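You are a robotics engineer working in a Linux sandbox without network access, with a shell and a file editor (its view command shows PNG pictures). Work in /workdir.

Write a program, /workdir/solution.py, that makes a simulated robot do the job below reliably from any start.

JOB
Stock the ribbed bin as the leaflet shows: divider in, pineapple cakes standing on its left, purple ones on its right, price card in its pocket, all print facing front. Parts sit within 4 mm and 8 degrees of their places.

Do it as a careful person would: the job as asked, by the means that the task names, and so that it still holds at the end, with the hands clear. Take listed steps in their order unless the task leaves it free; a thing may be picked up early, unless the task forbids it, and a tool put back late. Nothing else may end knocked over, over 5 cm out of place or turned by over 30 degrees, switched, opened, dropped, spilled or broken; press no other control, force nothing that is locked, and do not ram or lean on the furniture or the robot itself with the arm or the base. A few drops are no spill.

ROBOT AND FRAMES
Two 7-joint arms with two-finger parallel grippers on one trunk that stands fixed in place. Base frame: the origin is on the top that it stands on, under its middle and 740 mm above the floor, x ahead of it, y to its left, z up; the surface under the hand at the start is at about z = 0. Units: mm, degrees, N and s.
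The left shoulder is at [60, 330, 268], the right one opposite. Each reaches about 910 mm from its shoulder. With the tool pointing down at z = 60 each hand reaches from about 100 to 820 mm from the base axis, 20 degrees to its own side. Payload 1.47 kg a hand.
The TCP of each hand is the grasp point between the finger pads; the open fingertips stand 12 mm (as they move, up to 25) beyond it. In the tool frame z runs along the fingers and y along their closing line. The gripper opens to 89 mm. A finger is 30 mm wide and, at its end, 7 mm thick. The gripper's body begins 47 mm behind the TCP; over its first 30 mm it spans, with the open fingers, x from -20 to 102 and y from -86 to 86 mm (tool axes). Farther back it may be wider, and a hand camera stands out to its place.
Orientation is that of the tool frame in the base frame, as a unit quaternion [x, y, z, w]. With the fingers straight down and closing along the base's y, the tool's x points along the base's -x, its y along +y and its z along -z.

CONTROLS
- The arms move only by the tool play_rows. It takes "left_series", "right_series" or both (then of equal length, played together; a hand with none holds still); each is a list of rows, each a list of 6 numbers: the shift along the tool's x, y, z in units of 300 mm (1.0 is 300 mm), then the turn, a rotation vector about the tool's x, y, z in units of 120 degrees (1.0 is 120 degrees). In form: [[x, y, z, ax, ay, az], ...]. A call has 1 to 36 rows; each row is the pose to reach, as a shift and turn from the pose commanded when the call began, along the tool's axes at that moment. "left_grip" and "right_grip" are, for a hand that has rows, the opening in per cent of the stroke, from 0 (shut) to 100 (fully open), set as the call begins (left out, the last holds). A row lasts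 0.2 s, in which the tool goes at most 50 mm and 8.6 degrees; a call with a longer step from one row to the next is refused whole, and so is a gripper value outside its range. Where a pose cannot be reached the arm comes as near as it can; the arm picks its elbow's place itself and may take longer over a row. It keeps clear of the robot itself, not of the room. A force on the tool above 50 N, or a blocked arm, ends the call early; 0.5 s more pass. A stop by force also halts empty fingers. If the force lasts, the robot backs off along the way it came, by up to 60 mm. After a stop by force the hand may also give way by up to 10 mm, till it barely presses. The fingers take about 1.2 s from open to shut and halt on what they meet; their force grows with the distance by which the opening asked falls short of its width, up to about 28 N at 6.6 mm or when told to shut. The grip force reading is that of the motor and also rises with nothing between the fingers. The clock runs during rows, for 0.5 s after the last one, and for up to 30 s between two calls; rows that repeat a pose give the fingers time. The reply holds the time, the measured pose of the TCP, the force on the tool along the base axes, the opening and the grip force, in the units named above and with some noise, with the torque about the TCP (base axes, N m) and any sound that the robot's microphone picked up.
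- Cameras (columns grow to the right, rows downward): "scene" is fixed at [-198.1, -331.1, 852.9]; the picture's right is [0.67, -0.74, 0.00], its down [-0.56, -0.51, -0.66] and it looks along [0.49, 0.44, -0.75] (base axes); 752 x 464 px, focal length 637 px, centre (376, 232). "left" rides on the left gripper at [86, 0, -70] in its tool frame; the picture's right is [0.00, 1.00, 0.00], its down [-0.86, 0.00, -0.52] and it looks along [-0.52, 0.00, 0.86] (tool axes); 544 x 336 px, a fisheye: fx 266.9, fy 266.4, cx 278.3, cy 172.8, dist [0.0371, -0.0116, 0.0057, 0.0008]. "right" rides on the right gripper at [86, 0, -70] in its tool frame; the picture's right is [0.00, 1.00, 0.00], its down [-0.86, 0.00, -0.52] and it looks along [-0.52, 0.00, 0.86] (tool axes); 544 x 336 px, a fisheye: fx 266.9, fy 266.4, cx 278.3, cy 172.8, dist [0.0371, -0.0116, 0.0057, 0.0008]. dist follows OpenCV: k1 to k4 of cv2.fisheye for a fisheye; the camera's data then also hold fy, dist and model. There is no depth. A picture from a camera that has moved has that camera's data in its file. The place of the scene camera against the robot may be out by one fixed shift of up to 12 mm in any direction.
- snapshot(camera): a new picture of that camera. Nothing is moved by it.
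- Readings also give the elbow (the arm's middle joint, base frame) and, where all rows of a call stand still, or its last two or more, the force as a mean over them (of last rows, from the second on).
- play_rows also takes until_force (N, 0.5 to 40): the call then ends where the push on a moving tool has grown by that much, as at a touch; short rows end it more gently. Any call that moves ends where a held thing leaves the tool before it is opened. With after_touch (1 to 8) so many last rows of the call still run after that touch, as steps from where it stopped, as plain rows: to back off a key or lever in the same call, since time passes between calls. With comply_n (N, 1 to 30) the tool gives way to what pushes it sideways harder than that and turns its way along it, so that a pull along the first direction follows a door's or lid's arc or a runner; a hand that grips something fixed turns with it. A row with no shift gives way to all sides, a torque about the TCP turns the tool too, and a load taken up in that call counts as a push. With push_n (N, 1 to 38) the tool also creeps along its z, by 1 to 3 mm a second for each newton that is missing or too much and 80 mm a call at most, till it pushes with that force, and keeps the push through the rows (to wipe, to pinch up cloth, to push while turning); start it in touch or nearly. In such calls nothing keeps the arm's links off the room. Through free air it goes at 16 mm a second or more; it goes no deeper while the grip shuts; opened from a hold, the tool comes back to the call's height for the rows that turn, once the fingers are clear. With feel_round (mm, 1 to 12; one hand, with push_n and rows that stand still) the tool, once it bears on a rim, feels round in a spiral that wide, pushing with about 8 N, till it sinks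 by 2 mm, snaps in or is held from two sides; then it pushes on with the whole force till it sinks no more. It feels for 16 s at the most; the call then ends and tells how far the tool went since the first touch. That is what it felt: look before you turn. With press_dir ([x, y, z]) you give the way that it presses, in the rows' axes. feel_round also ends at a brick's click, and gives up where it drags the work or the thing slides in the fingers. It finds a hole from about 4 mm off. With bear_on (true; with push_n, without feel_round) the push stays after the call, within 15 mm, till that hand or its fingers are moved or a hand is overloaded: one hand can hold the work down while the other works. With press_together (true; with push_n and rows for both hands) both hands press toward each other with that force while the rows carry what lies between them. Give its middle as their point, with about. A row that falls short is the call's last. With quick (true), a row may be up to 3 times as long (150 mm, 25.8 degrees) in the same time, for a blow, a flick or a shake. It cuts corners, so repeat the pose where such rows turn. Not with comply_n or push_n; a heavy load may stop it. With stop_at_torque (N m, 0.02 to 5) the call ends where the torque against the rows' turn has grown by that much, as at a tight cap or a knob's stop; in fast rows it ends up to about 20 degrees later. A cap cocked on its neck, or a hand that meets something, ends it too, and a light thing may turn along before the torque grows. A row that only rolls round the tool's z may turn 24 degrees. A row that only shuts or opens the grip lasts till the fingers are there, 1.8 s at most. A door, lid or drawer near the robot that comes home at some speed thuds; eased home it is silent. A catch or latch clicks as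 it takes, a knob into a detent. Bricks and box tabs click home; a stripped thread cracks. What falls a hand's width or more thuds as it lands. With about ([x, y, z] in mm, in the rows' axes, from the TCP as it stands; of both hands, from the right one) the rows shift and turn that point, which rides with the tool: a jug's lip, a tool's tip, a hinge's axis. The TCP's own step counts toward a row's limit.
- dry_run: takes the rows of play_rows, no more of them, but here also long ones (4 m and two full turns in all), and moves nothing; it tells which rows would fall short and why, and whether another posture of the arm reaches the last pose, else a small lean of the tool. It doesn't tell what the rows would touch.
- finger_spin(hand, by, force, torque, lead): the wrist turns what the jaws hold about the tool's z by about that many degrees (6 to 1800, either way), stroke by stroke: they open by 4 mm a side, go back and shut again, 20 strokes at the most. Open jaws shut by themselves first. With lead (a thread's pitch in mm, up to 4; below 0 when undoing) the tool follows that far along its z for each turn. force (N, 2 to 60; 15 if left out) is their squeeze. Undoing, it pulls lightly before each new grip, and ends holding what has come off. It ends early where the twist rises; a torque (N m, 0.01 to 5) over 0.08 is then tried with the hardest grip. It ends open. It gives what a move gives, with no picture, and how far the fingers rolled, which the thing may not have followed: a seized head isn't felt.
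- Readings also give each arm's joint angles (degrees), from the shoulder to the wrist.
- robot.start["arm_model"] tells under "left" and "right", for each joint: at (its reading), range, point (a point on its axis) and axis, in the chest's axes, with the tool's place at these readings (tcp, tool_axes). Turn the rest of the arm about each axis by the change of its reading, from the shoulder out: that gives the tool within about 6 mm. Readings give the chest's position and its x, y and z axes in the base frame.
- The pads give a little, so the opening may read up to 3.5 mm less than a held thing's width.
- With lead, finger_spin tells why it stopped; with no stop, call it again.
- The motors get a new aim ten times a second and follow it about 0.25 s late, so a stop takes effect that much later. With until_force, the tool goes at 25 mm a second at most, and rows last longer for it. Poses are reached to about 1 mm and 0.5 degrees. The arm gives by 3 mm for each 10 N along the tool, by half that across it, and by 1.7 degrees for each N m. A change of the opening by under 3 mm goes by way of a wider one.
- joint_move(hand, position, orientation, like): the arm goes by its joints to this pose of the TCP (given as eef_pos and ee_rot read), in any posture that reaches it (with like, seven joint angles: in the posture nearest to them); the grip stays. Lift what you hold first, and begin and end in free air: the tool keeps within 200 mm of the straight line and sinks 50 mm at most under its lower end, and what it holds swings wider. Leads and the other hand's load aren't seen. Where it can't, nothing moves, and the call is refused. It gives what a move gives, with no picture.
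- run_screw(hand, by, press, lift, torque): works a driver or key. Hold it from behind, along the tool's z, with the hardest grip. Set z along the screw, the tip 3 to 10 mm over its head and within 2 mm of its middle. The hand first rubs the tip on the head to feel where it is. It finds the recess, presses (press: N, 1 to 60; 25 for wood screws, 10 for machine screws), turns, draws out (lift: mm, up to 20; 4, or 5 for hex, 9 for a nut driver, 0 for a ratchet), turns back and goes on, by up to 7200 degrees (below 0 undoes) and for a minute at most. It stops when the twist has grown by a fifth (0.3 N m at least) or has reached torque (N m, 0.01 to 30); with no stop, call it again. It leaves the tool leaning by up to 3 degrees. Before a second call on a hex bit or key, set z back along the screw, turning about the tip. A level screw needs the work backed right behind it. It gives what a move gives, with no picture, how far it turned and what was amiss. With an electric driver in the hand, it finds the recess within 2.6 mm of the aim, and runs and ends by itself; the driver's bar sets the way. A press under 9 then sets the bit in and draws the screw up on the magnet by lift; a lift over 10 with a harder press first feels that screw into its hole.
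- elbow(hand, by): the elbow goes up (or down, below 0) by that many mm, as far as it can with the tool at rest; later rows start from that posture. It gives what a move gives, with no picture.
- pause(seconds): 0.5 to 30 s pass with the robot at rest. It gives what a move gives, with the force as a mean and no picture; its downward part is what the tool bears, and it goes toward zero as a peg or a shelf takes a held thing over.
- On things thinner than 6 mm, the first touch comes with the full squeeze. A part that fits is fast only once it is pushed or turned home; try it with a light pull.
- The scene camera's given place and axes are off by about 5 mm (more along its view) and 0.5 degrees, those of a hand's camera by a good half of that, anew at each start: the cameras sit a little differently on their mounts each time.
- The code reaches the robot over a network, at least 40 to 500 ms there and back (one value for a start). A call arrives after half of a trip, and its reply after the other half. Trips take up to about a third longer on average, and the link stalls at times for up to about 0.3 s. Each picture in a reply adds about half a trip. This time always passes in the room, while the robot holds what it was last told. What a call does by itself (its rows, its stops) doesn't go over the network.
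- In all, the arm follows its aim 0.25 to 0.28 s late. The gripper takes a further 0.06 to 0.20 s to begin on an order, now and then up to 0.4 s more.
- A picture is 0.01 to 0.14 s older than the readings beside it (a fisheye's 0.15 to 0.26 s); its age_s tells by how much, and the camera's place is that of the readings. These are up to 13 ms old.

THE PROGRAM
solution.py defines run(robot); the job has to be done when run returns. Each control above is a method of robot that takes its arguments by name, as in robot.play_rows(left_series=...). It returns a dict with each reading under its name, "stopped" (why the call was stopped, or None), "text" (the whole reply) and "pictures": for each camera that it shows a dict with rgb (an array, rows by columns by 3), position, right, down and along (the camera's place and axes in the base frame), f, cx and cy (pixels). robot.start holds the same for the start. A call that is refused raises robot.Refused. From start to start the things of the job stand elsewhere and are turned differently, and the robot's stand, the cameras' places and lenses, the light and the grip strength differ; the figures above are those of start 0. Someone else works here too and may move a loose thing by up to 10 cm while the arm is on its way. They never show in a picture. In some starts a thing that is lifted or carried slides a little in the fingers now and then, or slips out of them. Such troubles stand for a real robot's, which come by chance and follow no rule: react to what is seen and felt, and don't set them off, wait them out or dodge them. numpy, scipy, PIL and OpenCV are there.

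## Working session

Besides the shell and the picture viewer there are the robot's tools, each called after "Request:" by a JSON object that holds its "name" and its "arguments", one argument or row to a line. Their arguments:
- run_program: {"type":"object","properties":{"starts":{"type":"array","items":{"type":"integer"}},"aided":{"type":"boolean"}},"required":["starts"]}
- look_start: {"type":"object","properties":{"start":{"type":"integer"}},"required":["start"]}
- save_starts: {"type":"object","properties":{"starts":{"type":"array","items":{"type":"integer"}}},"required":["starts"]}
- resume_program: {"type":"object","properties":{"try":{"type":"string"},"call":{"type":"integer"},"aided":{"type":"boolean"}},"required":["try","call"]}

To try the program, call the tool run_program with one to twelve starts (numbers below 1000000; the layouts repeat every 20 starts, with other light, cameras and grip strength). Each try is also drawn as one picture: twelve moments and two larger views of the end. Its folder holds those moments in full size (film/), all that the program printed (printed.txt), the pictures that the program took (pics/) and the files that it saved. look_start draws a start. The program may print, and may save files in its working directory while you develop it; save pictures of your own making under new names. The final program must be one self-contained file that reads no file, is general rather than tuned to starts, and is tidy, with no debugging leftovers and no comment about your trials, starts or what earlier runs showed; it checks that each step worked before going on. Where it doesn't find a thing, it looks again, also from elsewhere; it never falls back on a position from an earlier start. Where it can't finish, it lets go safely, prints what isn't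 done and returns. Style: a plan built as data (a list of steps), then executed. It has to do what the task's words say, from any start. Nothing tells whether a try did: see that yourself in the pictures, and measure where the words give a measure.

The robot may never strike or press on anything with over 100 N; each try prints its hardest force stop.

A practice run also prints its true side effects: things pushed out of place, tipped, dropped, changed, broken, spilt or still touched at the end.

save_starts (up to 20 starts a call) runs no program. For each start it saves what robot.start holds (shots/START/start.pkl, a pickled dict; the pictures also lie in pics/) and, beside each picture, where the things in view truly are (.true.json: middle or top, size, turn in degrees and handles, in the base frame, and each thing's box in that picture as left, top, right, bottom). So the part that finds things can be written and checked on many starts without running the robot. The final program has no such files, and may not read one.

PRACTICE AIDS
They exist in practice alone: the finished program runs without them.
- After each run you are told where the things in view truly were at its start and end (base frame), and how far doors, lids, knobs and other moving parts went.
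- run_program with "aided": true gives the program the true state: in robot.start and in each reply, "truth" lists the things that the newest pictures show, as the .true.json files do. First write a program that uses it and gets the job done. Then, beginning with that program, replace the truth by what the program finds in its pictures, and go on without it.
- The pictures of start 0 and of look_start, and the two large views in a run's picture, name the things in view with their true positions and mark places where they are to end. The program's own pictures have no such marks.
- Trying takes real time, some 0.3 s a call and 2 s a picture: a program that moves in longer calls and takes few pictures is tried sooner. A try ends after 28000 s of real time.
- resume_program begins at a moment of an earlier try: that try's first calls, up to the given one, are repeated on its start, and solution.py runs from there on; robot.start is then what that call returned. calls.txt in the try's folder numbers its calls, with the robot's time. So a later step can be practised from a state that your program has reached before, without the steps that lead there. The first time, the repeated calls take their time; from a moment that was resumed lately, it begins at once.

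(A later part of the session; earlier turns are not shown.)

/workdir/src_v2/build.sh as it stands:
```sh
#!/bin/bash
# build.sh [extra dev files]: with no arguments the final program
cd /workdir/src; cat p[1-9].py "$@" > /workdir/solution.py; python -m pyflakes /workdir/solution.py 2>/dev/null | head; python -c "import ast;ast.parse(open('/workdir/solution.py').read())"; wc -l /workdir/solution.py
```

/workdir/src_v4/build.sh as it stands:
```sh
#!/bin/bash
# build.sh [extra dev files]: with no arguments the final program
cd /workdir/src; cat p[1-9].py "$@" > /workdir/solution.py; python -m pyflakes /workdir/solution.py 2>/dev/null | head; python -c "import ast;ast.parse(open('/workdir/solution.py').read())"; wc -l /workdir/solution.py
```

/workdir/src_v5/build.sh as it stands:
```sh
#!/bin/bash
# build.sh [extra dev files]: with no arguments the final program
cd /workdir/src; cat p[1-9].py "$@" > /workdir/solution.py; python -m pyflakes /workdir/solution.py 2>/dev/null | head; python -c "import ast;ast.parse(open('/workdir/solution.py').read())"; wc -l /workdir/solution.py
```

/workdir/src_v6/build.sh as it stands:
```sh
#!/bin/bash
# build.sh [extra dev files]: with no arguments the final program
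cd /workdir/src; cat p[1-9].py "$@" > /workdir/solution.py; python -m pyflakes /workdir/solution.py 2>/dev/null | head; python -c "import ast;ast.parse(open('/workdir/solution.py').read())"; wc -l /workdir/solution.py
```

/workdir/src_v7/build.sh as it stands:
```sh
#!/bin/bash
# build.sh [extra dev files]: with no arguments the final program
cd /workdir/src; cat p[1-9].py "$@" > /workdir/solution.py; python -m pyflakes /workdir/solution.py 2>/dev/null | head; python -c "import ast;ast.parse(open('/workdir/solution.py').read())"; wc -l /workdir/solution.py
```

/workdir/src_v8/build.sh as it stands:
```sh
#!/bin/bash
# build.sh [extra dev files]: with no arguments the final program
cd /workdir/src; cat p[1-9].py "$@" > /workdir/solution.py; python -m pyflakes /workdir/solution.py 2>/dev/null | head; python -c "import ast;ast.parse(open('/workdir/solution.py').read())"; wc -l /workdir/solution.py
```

Request:
{"name": "run_program", "arguments": {
  "starts": [2100,2101,2102,2105,2109,2111,2114,2118]
}}

```text
start 2100: the program ran to its end; ended at 122 s after 80 calls; force stops 0; side effects: none; picture: runs/054_start2100/film.png
truly, at the start (base frame, mm): ribbed cake bin middle [260.0, 111.0, 53.0], turned -99.0 degrees; bin divider middle [285.0, 426.0, 52.0], turned -90.0 degrees; sleeved price card middle [285.0, -245.0, 37.0], turned -180.0 degrees; purple yam cake pack middle [197.0, 325.0, 45.0], turned -90.0 degrees; pineapple cake pack middle [241.0, 325.0, 45.0], turned -90.0 degrees; pineapple cake pack middle [285.0, 325.0, 45.0], turned 90.0 degrees; purple yam cake pack middle [329.0, 325.0, 45.0], turned -90.0 degrees; pineapple cake pack middle [373.0, 325.0, 45.0], turned -90.0 degrees; purple yam cake pack middle [197.0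, -145.0, 45.0], turned 90.0 degrees; pineapple cake pack middle [241.0, -145.0, 45.0], turned -90.0 degrees; purple yam cake pack middle [285.0, -145.0, 45.0], turned -90.0 degrees; pineapple cake pack middle [329.0, -145.0, 45.0], turned -90.0 degrees; purple yam cake pack middle [373.0, -145.0, 45.0], turned -90.0 degrees; cake display leaflet middle [526.0, 90.0, 133.0], turned -90.0 degrees; brown cake tray middle [285.0, 360.0, 23.0], turned -90.0 degrees; blue cake tray middle [285.0, -180.0, 23.0], turned -90.0 degrees
truly, at the end (base frame, mm): ribbed cake bin middle [266.0, 110.0, 53.0], turned -99.0 degrees; bin divider middle [271.0, 109.0, 48.0], turned -99.0 degrees; sleeved price card middle [285.0, -245.0, 37.0], turned -180.0 degrees; purple yam cake pack middle [197.0, 325.0, 45.0], turned -90.0 degrees; pineapple cake pack middle [241.0, 325.0, 45.0], turned -90.0 degrees; pineapple cake pack middle [285.0, 325.0, 45.0], turned 90.0 degrees; purple yam cake pack middle [329.0, 325.0, 45.0], turned -90.0 degrees; pineapple cake pack middle [373.0, 325.0, 45.0], turned -90.0 degrees; purple yam cake pack middle [197.0, -145.0, 45.0], turned 90.0 degrees; pineapple cake pack middle [241.0, -145.0, 45.0], turned -90.0 degrees; purple yam cake pack middle [285.0, -145.0, 45.0], turned -90.0 degrees; pineapple cake pack middle [329.0, -145.0, 45.0], turned -90.0 degrees; purple yam cake pack middle [373.0, -145.0, 45.0], turned -90.0 degrees; brown cake tray middle [285.0, 360.0, 23.0], turned -90.0 degrees; blue cake tray middle [285.0, -180.0, 23.0], turned -90.0 degrees
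> True gap 2.7 t=84
hang [  0.  -8. -17.   0.   0.   0.] colour 0.87
The divider has slid in the fingers.
    stock bin [274.6, 109.8, 0.0, -8.7]: di(-4,0.0|0.0)
Done: divider in its guides
calls 81

start 2101: the program ran to its end; ended at 124 s after 78 calls; force stops 0; side effects: none; picture: runs/054_start2101/film.png
truly, at the start (base frame, mm): ribbed cake bin middle [356.0, 127.0, 53.0], turned -95.0 degrees; bin divider middle [382.0, 504.0, 52.0], turned -93.0 degrees; sleeved price card middle [385.0, -195.0, 37.0], turned -180.0 degrees; purple yam cake pack middle [289.0, 407.0, 45.0], turned -93.0 degrees; pineapple cake pack middle [333.0, 405.0, 45.0], turned -93.0 degrees; pineapple cake pack middle [377.0, 403.0, 45.0], turned 87.0 degrees; purple yam cake pack middle [421.0, 401.0, 45.0], turned -93.0 degrees; pineapple cake pack middle [465.0, 399.0, 45.0], turned -93.0 degrees; purple yam cake pack middle [297.0, -95.0, 45.0], turned 90.0 degrees; pineapple cake pack middle [341.0, -95.0, 45.0], turned -90.0 degrees; purple yam cake pack middle [385.0, -95.0, 45.0], turned -90.0 degrees; pineapple cake pack middle [429.0, -95.0, 45.0], turned -90.0 degrees; purple yam cake pack middle [473.0, -95.0, 45.0], turned -90.0 degrees; brown cake tray middle [379.0, 438.0, 23.0], turned -93.0 degrees; cake display leaflet middle [626.0, 140.0, 133.0], turned -90.0 degrees; blue cake tray middle [385.0, -130.0, 23.0], turned -90.0 degrees
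truly, at the end (base frame, mm): ribbed cake bin middle [361.0, 127.0, 53.0], turned -95.0 degrees; bin divider middle [366.0, 127.0, 48.0], turned -95.0 degrees; sleeved price card middle [385.0, -195.0, 37.0], turned -180.0 degrees; purple yam cake pack middle [289.0, 407.0, 45.0], turned -93.0 degrees; pineapple cake pack middle [333.0, 405.0, 45.0], turned -93.0 degrees; pineapple cake pack middle [377.0, 403.0, 45.0], turned 87.0 degrees; purple yam cake pack middle [421.0, 401.0, 45.0], turned -93.0 degrees; pineapple cake pack middle [465.0, 399.0, 45.0], turned -93.0 degrees; purple yam cake pack middle [297.0, -95.0, 45.0], turned 90.0 degrees; pineapple cake pack middle [341.0, -95.0, 45.0], turned -90.0 degrees; purple yam cake pack middle [385.0, -95.0, 45.0], turned -90.0 degrees; pineapple cake pack middle [429.0, -95.0, 45.0], turned -90.0 degrees; purple yam cake pack middle [473.0, -95.0, 45.0], turned -90.0 degrees; brown cake tray middle [379.0, 438.0, 23.0], turned -93.0 degrees; blue cake tray middle [385.0, -130.0, 23.0], turned -90.0 degrees
 gap 3.2 t=85
hang [  0.   -1.  -41.5   0.    0.    0. ] colour 0.87
The divider has slid in the fingers.
    stock bin [369.1, 126.1, 0.0, -4.6]: di(-4,0.0|0.0)
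Done: divider in its guides
calls 79

start 2102: the program ran to its end; ended at 125 s after 79 calls; force stops 0; side effects: none; picture: runs/054_start2102/film.png
truly, at the start (base frame, mm): ribbed cake bin middle [359.0, 5.0, 53.0], turned -84.0 degrees; bin divider middle [377.0, 317.0, 52.0], turned -90.0 degrees; sleeved price card middle [385.0, -345.0, 37.0], turned -180.0 degrees; purple yam cake pack middle [289.0, 216.0, 45.0], turned -90.0 degrees; pineapple cake pack middle [333.0, 216.0, 45.0], turned -90.0 degrees; pineapple cake pack middle [377.0, 216.0, 45.0], turned 90.0 degrees; purple yam cake pack middle [421.0, 216.0, 45.0], turned -90.0 degrees; pineapple cake pack middle [465.0, 215.0, 45.0], turned -90.0 degrees; purple yam cake pack middle [297.0, -245.0, 45.0], turned 90.0 degrees; pineapple cake pack middle [341.0, -245.0, 45.0], turned -90.0 degrees; purple yam cake pack middle [385.0, -245.0, 45.0], turned -90.0 degrees; pineapple cake pack middle [429.0, -245.0, 45.0], turned -90.0 degrees; purple yam cake pack middle [473.0, -245.0, 45.0], turned -90.0 degrees; brown cake tray middle [377.0, 251.0, 23.0], turned -90.0 degrees; blue cake tray middle [385.0, -280.0, 23.0], turned -90.0 degrees; cake display leaflet middle [626.0, -10.0, 133.0], turned -90.0 degrees
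truly, at the end (base frame, mm): ribbed cake bin middle [362.0, 5.0, 53.0], turned -84.0 degrees; bin divider middle [367.0, 5.0, 48.0], turned -84.0 degrees; sleeved price card middle [385.0, -345.0, 37.0], turned -180.0 degrees; purple yam cake pack middle [289.0, 216.0, 45.0], turned -90.0 degrees; pineapple cake pack middle [333.0, 216.0, 45.0], turned -90.0 degrees; pineapple cake pack middle [377.0, 216.0, 45.0], turned 90.0 degrees; purple yam cake pack middle [421.0, 216.0, 45.0], turned -90.0 degrees; pineapple cake pack middle [465.0, 215.0, 45.0], turned -90.0 degrees; purple yam cake pack middle [297.0, -245.0, 45.0], turned 90.0 degrees; pineapple cake pack middle [341.0, -245.0, 45.0], turned -90.0 degrees; purple yam cake pack middle [385.0, -245.0, 45.0], turned -90.0 degrees; pineapple cake pack middle [429.0, -245.0, 45.0], turned -90.0 degrees; purple yam cake pack middle [473.0, -245.0, 45.0], turned -90.0 degrees; blue cake tray middle [385.0, -280.0, 23.0], turned -90.0 degrees; brown cake tray middle [377.0, 251.0, 23.0], turned -90.0 degrees
rue gap 2.9 t=86
hang [  0.   13.5 -36.5   8.5   0.    0. ] colour 0.86
The divider has slid in the fingers.
    stock bin [370.5, 6.4, 0.0, 5.6]: di(-4,0.0|0.0)
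Done: divider in its guides
calls 80

start 2105: the program ran to its end; ended at 124 s after 77 calls; force stops 0; side effects: none; picture: runs/054_start2105/film.png
truly, at the start (base frame, mm): ribbed cake bin middle [284.0, 152.0, 53.0], turned -101.0 degrees; bin divider middle [335.0, 476.0, 52.0], turned -90.0 degrees; sleeved price card middle [335.0, -195.0, 37.0], turned -180.0 degrees; purple yam cake pack middle [247.0, 375.0, 45.0], turned -90.0 degrees; pineapple cake pack middle [291.0, 375.0, 45.0], turned -90.0 degrees; pineapple cake pack middle [335.0, 375.0, 45.0], turned 90.0 degrees; purple yam cake pack middle [379.0, 375.0, 45.0], turned -90.0 degrees; pineapple cake pack middle [423.0, 375.0, 45.0], turned -90.0 degrees; purple yam cake pack middle [247.0, -95.0, 45.0], turned 90.0 degrees; pineapple cake pack middle [291.0, -95.0, 45.0], turned -90.0 degrees; purple yam cake pack middle [335.0, -95.0, 45.0], turned -90.0 degrees; pineapple cake pack middle [379.0, -95.0, 45.0], turned -90.0 degrees; purple yam cake pack middle [423.0, -95.0, 45.0], turned -90.0 degrees; brown cake tray middle [335.0, 410.0, 23.0], turned -90.0 degrees; cake display leaflet middle [582.0, 154.0, 133.0], turned -91.0 degrees; blue cake tray middle [335.0, -130.0, 23.0], turned -90.0 degrees
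truly, at the end (base frame, mm): ribbed cake bin middle [289.0, 151.0, 53.0], turned -101.0 degrees; bin divider middle [294.0, 151.0, 48.0], turned -101.0 degrees; sleeved price card middle [335.0, -195.0, 37.0], turned -180.0 degrees; purple yam cake pack middle [247.0, 375.0, 45.0], turned -90.0 degrees; pineapple cake pack middle [291.0, 375.0, 45.0], turned -90.0 degrees; pineapple cake pack middle [335.0, 375.0, 45.0], turned 90.0 degrees; purple yam cake pack middle [379.0, 375.0, 45.0], turned -90.0 degrees; pineapple cake pack middle [423.0, 375.0, 45.0], turned -90.0 degrees; purple yam cake pack middle [247.0, -95.0, 45.0], turned 90.0 degrees; pineapple cake pack middle [291.0, -95.0, 45.0], turned -90.0 degrees; purple yam cake pack middle [335.0, -95.0, 45.0], turned -90.0 degrees; pineapple cake pack middle [379.0, -95.0, 45.0], turned -90.0 degrees; purple yam cake pack middle [423.0, -95.0, 45.0], turned -90.0 degrees; brown cake tray middle [335.0, 410.0, 23.0], turned -90.0 degrees; blue cake tray middle [335.0, -130.0, 23.0], turned -90.0 degrees
gap 2.9 t=86
hang [  0.    0.5 -53.    0.    0.    0. ] colour 0.94
The divider has slid in the fingers.
    stock bin [296.9, 150.2, 0.0, -11.0]: di(-4,0.0|0.0)
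Done: divider in its guides
calls 78

start 2109: the program ran to its end; ended at 165 s after 97 calls; force stops 0; side effects: none; picture: runs/054_start2109/film.png
truly, at the start (base frame, mm): ribbed cake bin middle [294.0, 181.0, 53.0], turned -77.0 degrees; bin divider middle [323.0, 527.0, 52.0], turned -89.0 degrees; sleeved price card middle [335.0, -145.0, 37.0], turned -180.0 degrees; purple yam cake pack middle [237.0, 424.0, 45.0], turned -89.0 degrees; pineapple cake pack middle [281.0, 425.0, 45.0], turned -89.0 degrees; pineapple cake pack middle [325.0, 427.0, 45.0], turned 91.0 degrees; purple yam cake pack middle [369.0, 428.0, 45.0], turned -89.0 degrees; pineapple cake pack middle [413.0, 429.0, 45.0], turned -89.0 degrees; purple yam cake pack middle [247.0, -45.0, 45.0], turned 90.0 degrees; pineapple cake pack middle [291.0, -45.0, 45.0], turned -90.0 degrees; purple yam cake pack middle [335.0, -45.0, 45.0], turned -90.0 degrees; pineapple cake pack middle [379.0, -45.0, 45.0], turned -90.0 degrees; purple yam cake pack middle [423.0, -45.0, 45.0], turned -90.0 degrees; brown cake tray middle [325.0, 462.0, 23.0], turned -89.0 degrees; blue cake tray middle [335.0, -80.0, 23.0], turned -90.0 degrees; cake display leaflet middle [576.0, 190.0, 133.0], turned -90.0 degrees
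truly, at the end (base frame, mm): ribbed cake bin middle [296.0, 182.0, 53.0], turned -77.0 degrees; bin divider middle [302.0, 183.0, 48.0], turned -77.0 degrees; sleeved price card middle [335.0, -145.0, 37.0], turned -180.0 degrees; purple yam cake pack middle [237.0, 424.0, 45.0], turned -89.0 degrees; pineapple cake pack middle [281.0, 425.0, 45.0], turned -89.0 degrees; pineapple cake pack middle [325.0, 427.0, 45.0], turned 91.0 degrees; purple yam cake pack middle [369.0, 428.0, 45.0], turned -89.0 degrees; pineapple cake pack middle [413.0, 429.0, 45.0], turned -89.0 degrees; purple yam cake pack middle [247.0, -45.0, 45.0], turned 90.0 degrees; pineapple cake pack middle [291.0, -45.0, 45.0], turned -90.0 degrees; purple yam cake pack middle [335.0, -45.0, 45.0], turned -90.0 degrees; pineapple cake pack middle [379.0, -45.0, 45.0], turned -90.0 degrees; purple yam cake pack middle [423.0, -45.0, 45.0], turned -90.0 degrees; brown cake tray middle [325.0, 462.0, 23.0], turned -89.0 degrees
 True gap 2.9 t=124
hang [  0.  -2. -41.   0.   0.   0.] colour 0.87
The divider has slid in the fingers.
    stock bin [304.8, 183.4, 0.0, 13.1]: di(-4,0.0|0.0)
Done: divider in its guides
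calls 98

start 2111: the program ran to its end; ended at 115 s after 77 calls; force stops 0; side effects: none; picture: runs/054_start2111/film.png
truly, at the start (base frame, mm): ribbed cake bin middle [230.0, 38.0, 53.0], turned -76.0 degrees; bin divider middle [285.0, 376.0, 52.0], turned -90.0 degrees; sleeved price card middle [285.0, -295.0, 37.0], turned -180.0 degrees; purple yam cake pack middle [197.0, 275.0, 45.0], turned -90.0 degrees; pineapple cake pack middle [241.0, 275.0, 45.0], turned -90.0 degrees; pineapple cake pack middle [285.0, 275.0, 45.0], turned 90.0 degrees; purple yam cake pack middle [329.0, 275.0, 45.0], turned -90.0 degrees; pineapple cake pack middle [373.0, 275.0, 45.0], turned -90.0 degrees; purple yam cake pack middle [197.0, -195.0, 45.0], turned 90.0 degrees; pineapple cake pack middle [241.0, -195.0, 45.0], turned -90.0 degrees; purple yam cake pack middle [285.0, -195.0, 45.0], turned -90.0 degrees; pineapple cake pack middle [329.0, -195.0, 45.0], turned -90.0 degrees; purple yam cake pack middle [373.0, -195.0, 45.0], turned -90.0 degrees; brown cake tray middle [285.0, 310.0, 23.0], turned -90.0 degrees; cake display leaflet middle [526.0, 40.0, 133.0], turned -90.0 degrees; blue cake tray middle [285.0, -230.0, 23.0], turned -90.0 degrees
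truly, at the end (base frame, mm): ribbed cake bin middle [235.0, 39.0, 53.0], turned -76.0 degrees; bin divider middle [240.0, 40.0, 48.0], turned -76.0 degrees; sleeved price card middle [285.0, -295.0, 37.0], turned -180.0 degrees; purple yam cake pack middle [197.0, 275.0, 45.0], turned -90.0 degrees; pineapple cake pack middle [241.0, 275.0, 45.0], turned -90.0 degrees; pineapple cake pack middle [285.0, 275.0, 45.0], turned 90.0 degrees; purple yam cake pack middle [329.0, 275.0, 45.0], turned -90.0 degrees; pineapple cake pack middle [373.0, 275.0, 45.0], turned -90.0 degrees; purple yam cake pack middle [197.0, -195.0, 45.0], turned 90.0 degrees; pineapple cake pack middle [241.0, -195.0, 45.0], turned -90.0 degrees; purple yam cake pack middle [285.0, -195.0, 45.0], turned -90.0 degrees; pineapple cake pack middle [329.0, -195.0, 45.0], turned -90.0 degrees; purple yam cake pack middle [373.0, -195.0, 45.0], turned -90.0 degrees; blue cake tray middle [285.0, -230.0, 23.0], turned -90.0 degrees; brown cake tray middle [285.0, 310.0, 23.0], turned -90.0 degrees
e gap 3.2 t=79
hang [  0.    1.5 -53.5   0.    0.    0. ] colour 0.95
The divider has slid in the fingers.
    stock bin [242.6, 41.7, 0.0, 13.3]: di(-4,0.0|0.0)
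Done: divider in its guides
calls 78

start 2114: the program ran to its end; ended at 115 s after 76 calls; force stops 0; side effects: none; picture: runs/054_start2114/film.png
truly, at the start (base frame, mm): ribbed cake bin middle [258.0, 164.0, 53.0], turned -95.0 degrees; bin divider middle [285.0, 476.0, 52.0], turned -90.0 degrees; sleeved price card middle [285.0, -195.0, 37.0], turned -180.0 degrees; purple yam cake pack middle [197.0, 375.0, 45.0], turned -90.0 degrees; pineapple cake pack middle [241.0, 375.0, 45.0], turned -90.0 degrees; pineapple cake pack middle [285.0, 375.0, 45.0], turned 90.0 degrees; purple yam cake pack middle [329.0, 375.0, 45.0], turned -90.0 degrees; pineapple cake pack middle [373.0, 375.0, 45.0], turned -90.0 degrees; purple yam cake pack middle [197.0, -95.0, 45.0], turned 90.0 degrees; pineapple cake pack middle [241.0, -95.0, 45.0], turned -90.0 degrees; purple yam cake pack middle [285.0, -95.0, 45.0], turned -90.0 degrees; pineapple cake pack middle [329.0, -95.0, 45.0], turned -90.0 degrees; purple yam cake pack middle [373.0, -95.0, 45.0], turned -90.0 degrees; cake display leaflet middle [530.0, 118.0, 133.0], turned -89.0 degrees; brown cake tray middle [285.0, 410.0, 23.0], turned -90.0 degrees; blue cake tray middle [285.0, -130.0, 23.0], turned -90.0 degrees
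truly, at the end (base frame, mm): ribbed cake bin middle [262.0, 164.0, 53.0], turned -95.0 degrees; bin divider middle [266.0, 164.0, 48.0], turned -95.0 degrees; sleeved price card middle [285.0, -195.0, 37.0], turned -180.0 degrees; purple yam cake pack middle [197.0, 375.0, 45.0], turned -90.0 degrees; pineapple cake pack middle [241.0, 375.0, 45.0], turned -90.0 degrees; pineapple cake pack middle [285.0, 375.0, 45.0], turned 90.0 degrees; purple yam cake pack middle [329.0, 375.0, 45.0], turned -90.0 degrees; pineapple cake pack middle [373.0, 375.0, 45.0], turned -90.0 degrees; purple yam cake pack middle [197.0, -95.0, 45.0], turned 90.0 degrees; pineapple cake pack middle [241.0, -95.0, 45.0], turned -90.0 degrees; purple yam cake pack middle [285.0, -95.0, 45.0], turned -90.0 degrees; pineapple cake pack middle [329.0, -95.0, 45.0], turned -90.0 degrees; purple yam cake pack middle [373.0, -95.0, 45.0], turned -90.0 degrees; brown cake tray middle [285.0, 410.0, 23.0], turned -90.0 degrees; blue cake tray middle [285.0, -130.0, 23.0], turned -90.0 degrees
 gap 3.0 t=80
hang [  0.   -1.5 -53.5   0.    0.    0. ] colour 0.95
The divider has slid in the fingers.
    stock bin [269.7, 164.0, 0.0, -4.9]: di(-4,0.0|0.0)
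Done: divider in its guides
calls 77

start 2118: the program ran to its end; ended at 132 s after 78 calls; force stops 0; side effects: none; picture: runs/054_start2118/film.png
truly, at the start (base frame, mm): ribbed cake bin middle [338.0, 152.0, 53.0], turned 108.0 degrees; bin divider middle [382.0, 487.0, 52.0], turned -92.0 degrees; sleeved price card middle [385.0, -195.0, 37.0], turned -180.0 degrees; purple yam cake pack middle [291.0, 389.0, 45.0], turned -92.0 degrees; pineapple cake pack middle [335.0, 387.0, 45.0], turned -92.0 degrees; pineapple cake pack middle [379.0, 386.0, 45.0], turned 88.0 degrees; purple yam cake pack middle [423.0, 384.0, 45.0], turned -92.0 degrees; pineapple cake pack middle [467.0, 383.0, 45.0], turned -92.0 degrees; purple yam cake pack middle [297.0, -95.0, 45.0], turned 90.0 degrees; pineapple cake pack middle [341.0, -95.0, 45.0], turned -90.0 degrees; purple yam cake pack middle [385.0, -95.0, 45.0], turned -90.0 degrees; pineapple cake pack middle [429.0, -95.0, 45.0], turned -90.0 degrees; purple yam cake pack middle [473.0, -95.0, 45.0], turned -90.0 degrees; blue cake tray middle [385.0, -130.0, 23.0], turned -90.0 degrees; cake display leaflet middle [626.0, 140.0, 133.0], turned -90.0 degrees; brown cake tray middle [380.0, 421.0, 23.0], turned -92.0 degrees
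truly, at the end (base frame, mm): ribbed cake bin middle [332.0, 150.0, 53.0], turned 108.0 degrees; bin divider middle [327.0, 148.0, 48.0], turned -72.0 degrees; sleeved price card middle [385.0, -195.0, 37.0], turned -180.0 degrees; purple yam cake pack middle [291.0, 389.0, 45.0], turned -92.0 degrees; pineapple cake pack middle [335.0, 387.0, 45.0], turned -92.0 degrees; pineapple cake pack middle [379.0, 386.0, 45.0], turned 88.0 degrees; purple yam cake pack middle [423.0, 384.0, 45.0], turned -92.0 degrees; pineapple cake pack middle [467.0, 383.0, 45.0], turned -92.0 degrees; purple yam cake pack middle [297.0, -95.0, 45.0], turned 90.0 degrees; pineapple cake pack middle [341.0, -95.0, 45.0], turned -90.0 degrees; purple yam cake pack middle [385.0, -95.0, 45.0], turned -90.0 degrees; pineapple cake pack middle [429.0, -95.0, 45.0], turned -90.0 degrees; purple yam cake pack middle [473.0, -95.0, 45.0], turned -90.0 degrees; brown cake tray middle [380.0, 421.0, 23.0], turned -92.0 degrees; blue cake tray middle [385.0, -130.0, 23.0], turned -90.0 degrees
ap 3.3 t=93
hang [  0.   -1.5 -54.    0.    0.    0. ] colour 0.95
The divider has slid in the fingers.
    stock bin [323.1, 147.0, 0.0, -162.1]: di(-4,0.0|0.0)
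Done: divider in its guides
calls 79
```

```bash
cd /workdir && grep -h fake runs/054_*/printed.txt | tr '\n' ';'; echo; cut -c1-200 runs/054_start2109/printed.txt | head -20; cd src && ./build.sh && cd .. && rm -rf src_v9 && mkdir src_v9 && cp src/p[1-9].py src/build.sh src_v9/ && diff solution_050.py solution.py; awk 'length>120' solution.py | wc -l
```

```text
fake 10 15 0;fake 0 39 0;fake -8 35 -8;fake 0 52 0;fake 0 39 0;fake 0 39 0;fake 0 52 0;fake 0 52 0;fake 0 52 0;
    cal 3 0.83 [301.9, 183.9, 0.0, 13.3] [-0.6, -0.1, 0.7, 0.3, -0.1, -0.1]
    stock blue tray [334.2, -80.2, 0.0, 0.2]: pu'(-88,35.0|0.8) pi(-44,35.0|0.9) pu(0,35.0|1.0) pi(44,35.0|1.0) pu(88,35.0|0.7) ca(0,-65.0|1.0)
    cal 3 0.87 [302.1, 183.4, 0.0, 13.2] [-1.2, -0.7, -0.7, 0.1, -0.2, -0.0]
    stock brown tray [324.5, 462.0, 0.0, -178.6]: pi'(-88,35.0|1.3) pu'(-44,35.0|1.0) pi(0,35.0|1.9) pi'(44,35.0|0.9) pu'(88,35.0|0.7) di(0,-66.0|0.0)
fake 0 39 0
    pick divider [323.0, 527.3, 91.0, 91.4] left 90 0 off 0 -> True gap 2.9 t=91
   #57 place.bring.rise.move t=94 at [323.9, 528.4, 205.5] STOP stopped in row 7 (left hand): the held thing left the tool; the comman []
The divider slipped out of the fingers.
    stock brown tray [324.3, 462.2, 0.0, -178.5]: pi'(-88,35.0|2.5) pu'(-44,35.0|2.1) pi(0,35.0|3.7) pi'(44,35.0|1.9) pu'(88,35.0|1.5) di(-2,-66.0|0.0)
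fake 0 39 0
    pick divider [324.2, 527.2, 91.0, 91.5] left 90 0 off 0 -> True gap 2.9 t=124
hang [  0.  -2. -41.   0.   0.   0.] colour 0.87
The divider has slid in the fingers.
    stock bin [304.8, 183.4, 0.0, 13.1]: di(-4,0.0|0.0)
Done: divider in its guides
calls 98
                                                                                                                                                                                                        
1705 /workdir/solution.py
202a203
>     slide: float = 0    # how much higher it is carried, in case it slides down in the fingers on the way
207c208
<     'divider': Kind(DIVIDER, 44, 26, (1, 6), 22, (0,), (0,), 16),
---
>     'divider': Kind(DIVIDER, 44, 8, (1, 6), 22, (0,), (0,), 16, slide=50),
664,665c665,666
< def stance(views, name, pose):
<     """How the divider or the card stands off this pose in its own plane: shifted along, raised or tilted."""
---
> def stance(views, name, pose, rises=(-2, 18)):
>     """How the divider or the card is off this pose in its own plane: shifted along, higher or lower, or tilted."""
670,671c671,672
<     outward, best = np.sign(rim) * (abs(rim) == corner), (0, 8, 0)
<     for reach, cell in (((30, 10, 24), 2), ((2, 2, 2), 0.5)):
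---
>     outward, best = np.sign(rim) * (abs(rim) == corner), (0, np.mean(rises), 0)
>     for reach, cell in (((30, np.ptp(rises) / 2, 24), 2), ((2, 2, 2), 0.5)):
677c678
<     return frame(0, along, rise * (rise > 7), roll=tilt * (abs(tilt) > 4))
---
>     return frame(0, along, rise * (abs(rise) > 7), roll=tilt * (abs(tilt) > 4))
951a953,959
>     def park(self):
>         """Go to rest, unless it is there. False if it cannot."""
>         if distance(self.aim, self.rest) < 1:
>             return True
>         self.rise(HOVER)
>         return any(self.travel(self.rest) for _ in range(3))
> 
980a989,991
>         return self.picture()
> 
>     def picture(self):
1027a1039,1042
>     def height(self, part):
>         """The height of the TCP at which the part hangs clear of everything."""
>         return self.lift + part.kind.middle + self.grasp[2, 3]
> 
1055,1059d1069
<         for other in self.arms:
<             if other is not arm and self.arm in (None, other):
<                 other.rise(HOVER)
<                 if not any(other.travel(other.rest) for _ in range(3)):
<                     raise Trouble(f'the {other.hand} arm cannot get out of the way')
1060a1071,1076
>         if not self.partner.park():
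>             raise Trouble(f'the {self.partner.hand} arm cannot get out of the way')
> 
>     @property
>     def partner(self):
>         return next(arm for arm in self.arms if arm is not self.arm)
1273a1290,1291
>         if part.name == 'divider':
>             self.watch()
1281a1300,1312
>     def watch(self):
>         """Turn the camera of the idle hand to the space over the bin."""
>         side = self.partner.side
>         self.partner.travel(tool(340, self.bin.pose[1, 3] + 330 * side, HIGH, -90 * side, -45))
> 
>     def check_grasp(self, part, hold):
>         """Bring the hold up to date if the idle hand sees that the part has slid in the fingers."""
>         view, pose = self.partner.picture(), self.arm.pose @ np.linalg.inv(hold.grasp)
>         slid = stance([view], part.name, pose, rises=(-62, 4))
>         if np.linalg.norm(between(frame(), slid)) > 4 and colour_at(view, part.name, pose @ slid) > 0.5:
>             print(f'The {part.name} has slid in the fingers.')
>             hold.grasp[:] = np.linalg.inv(slid) @ hold.grasp
> 
1313d1343
<         height = hold.lift + part.kind.middle + hold.grasp[2, 3]
1319c1349
<         if not self.bring(part, hold, holder, seat, height):
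---
>         if not self.bring(part, hold, holder, seat):
1322c1352
<         arm.move([at_height(way[0], height - 8)], pace=10, ease=True)
---
>         arm.move([at_height(way[0], hold.height(part) - 8)], pace=10, ease=True)
1332c1362
<     def bring(self, part, hold, holder, seat, height):
---
>     def bring(self, part, hold, holder, seat):
1334c1364
<         arm = self.arm
---
>         arm, height = self.arm, min(hold.height(part) + part.kind.slide, HIGH)
1341a1372,1373
>             if part.name == 'divider':
>                 self.check_grasp(part, hold)
1376,1378c1408
<             arm.rise(HOVER)
<             if arm is self.arm:
<                 arm.travel(arm.rest)
---
>             arm.park()
1611,1613d1640
<     def partner(self):
<         return next(arm for arm in self.job.arms if arm is not self.job.arm)
< 
1616c1643
<         arm, other = self.job.arm, self.partner()
---
>         arm, other = self.job.arm, self.job.partner
1622c1649
<         other.travel(other.rest)
---
>         other.park()
1635c1662
<         giver, taker = self.job.arm, self.partner()
---
>         giver, taker = self.job.arm, self.job.partner
1662c1689
<             taker.travel(taker.rest)
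---
>             taker.park()
0
```

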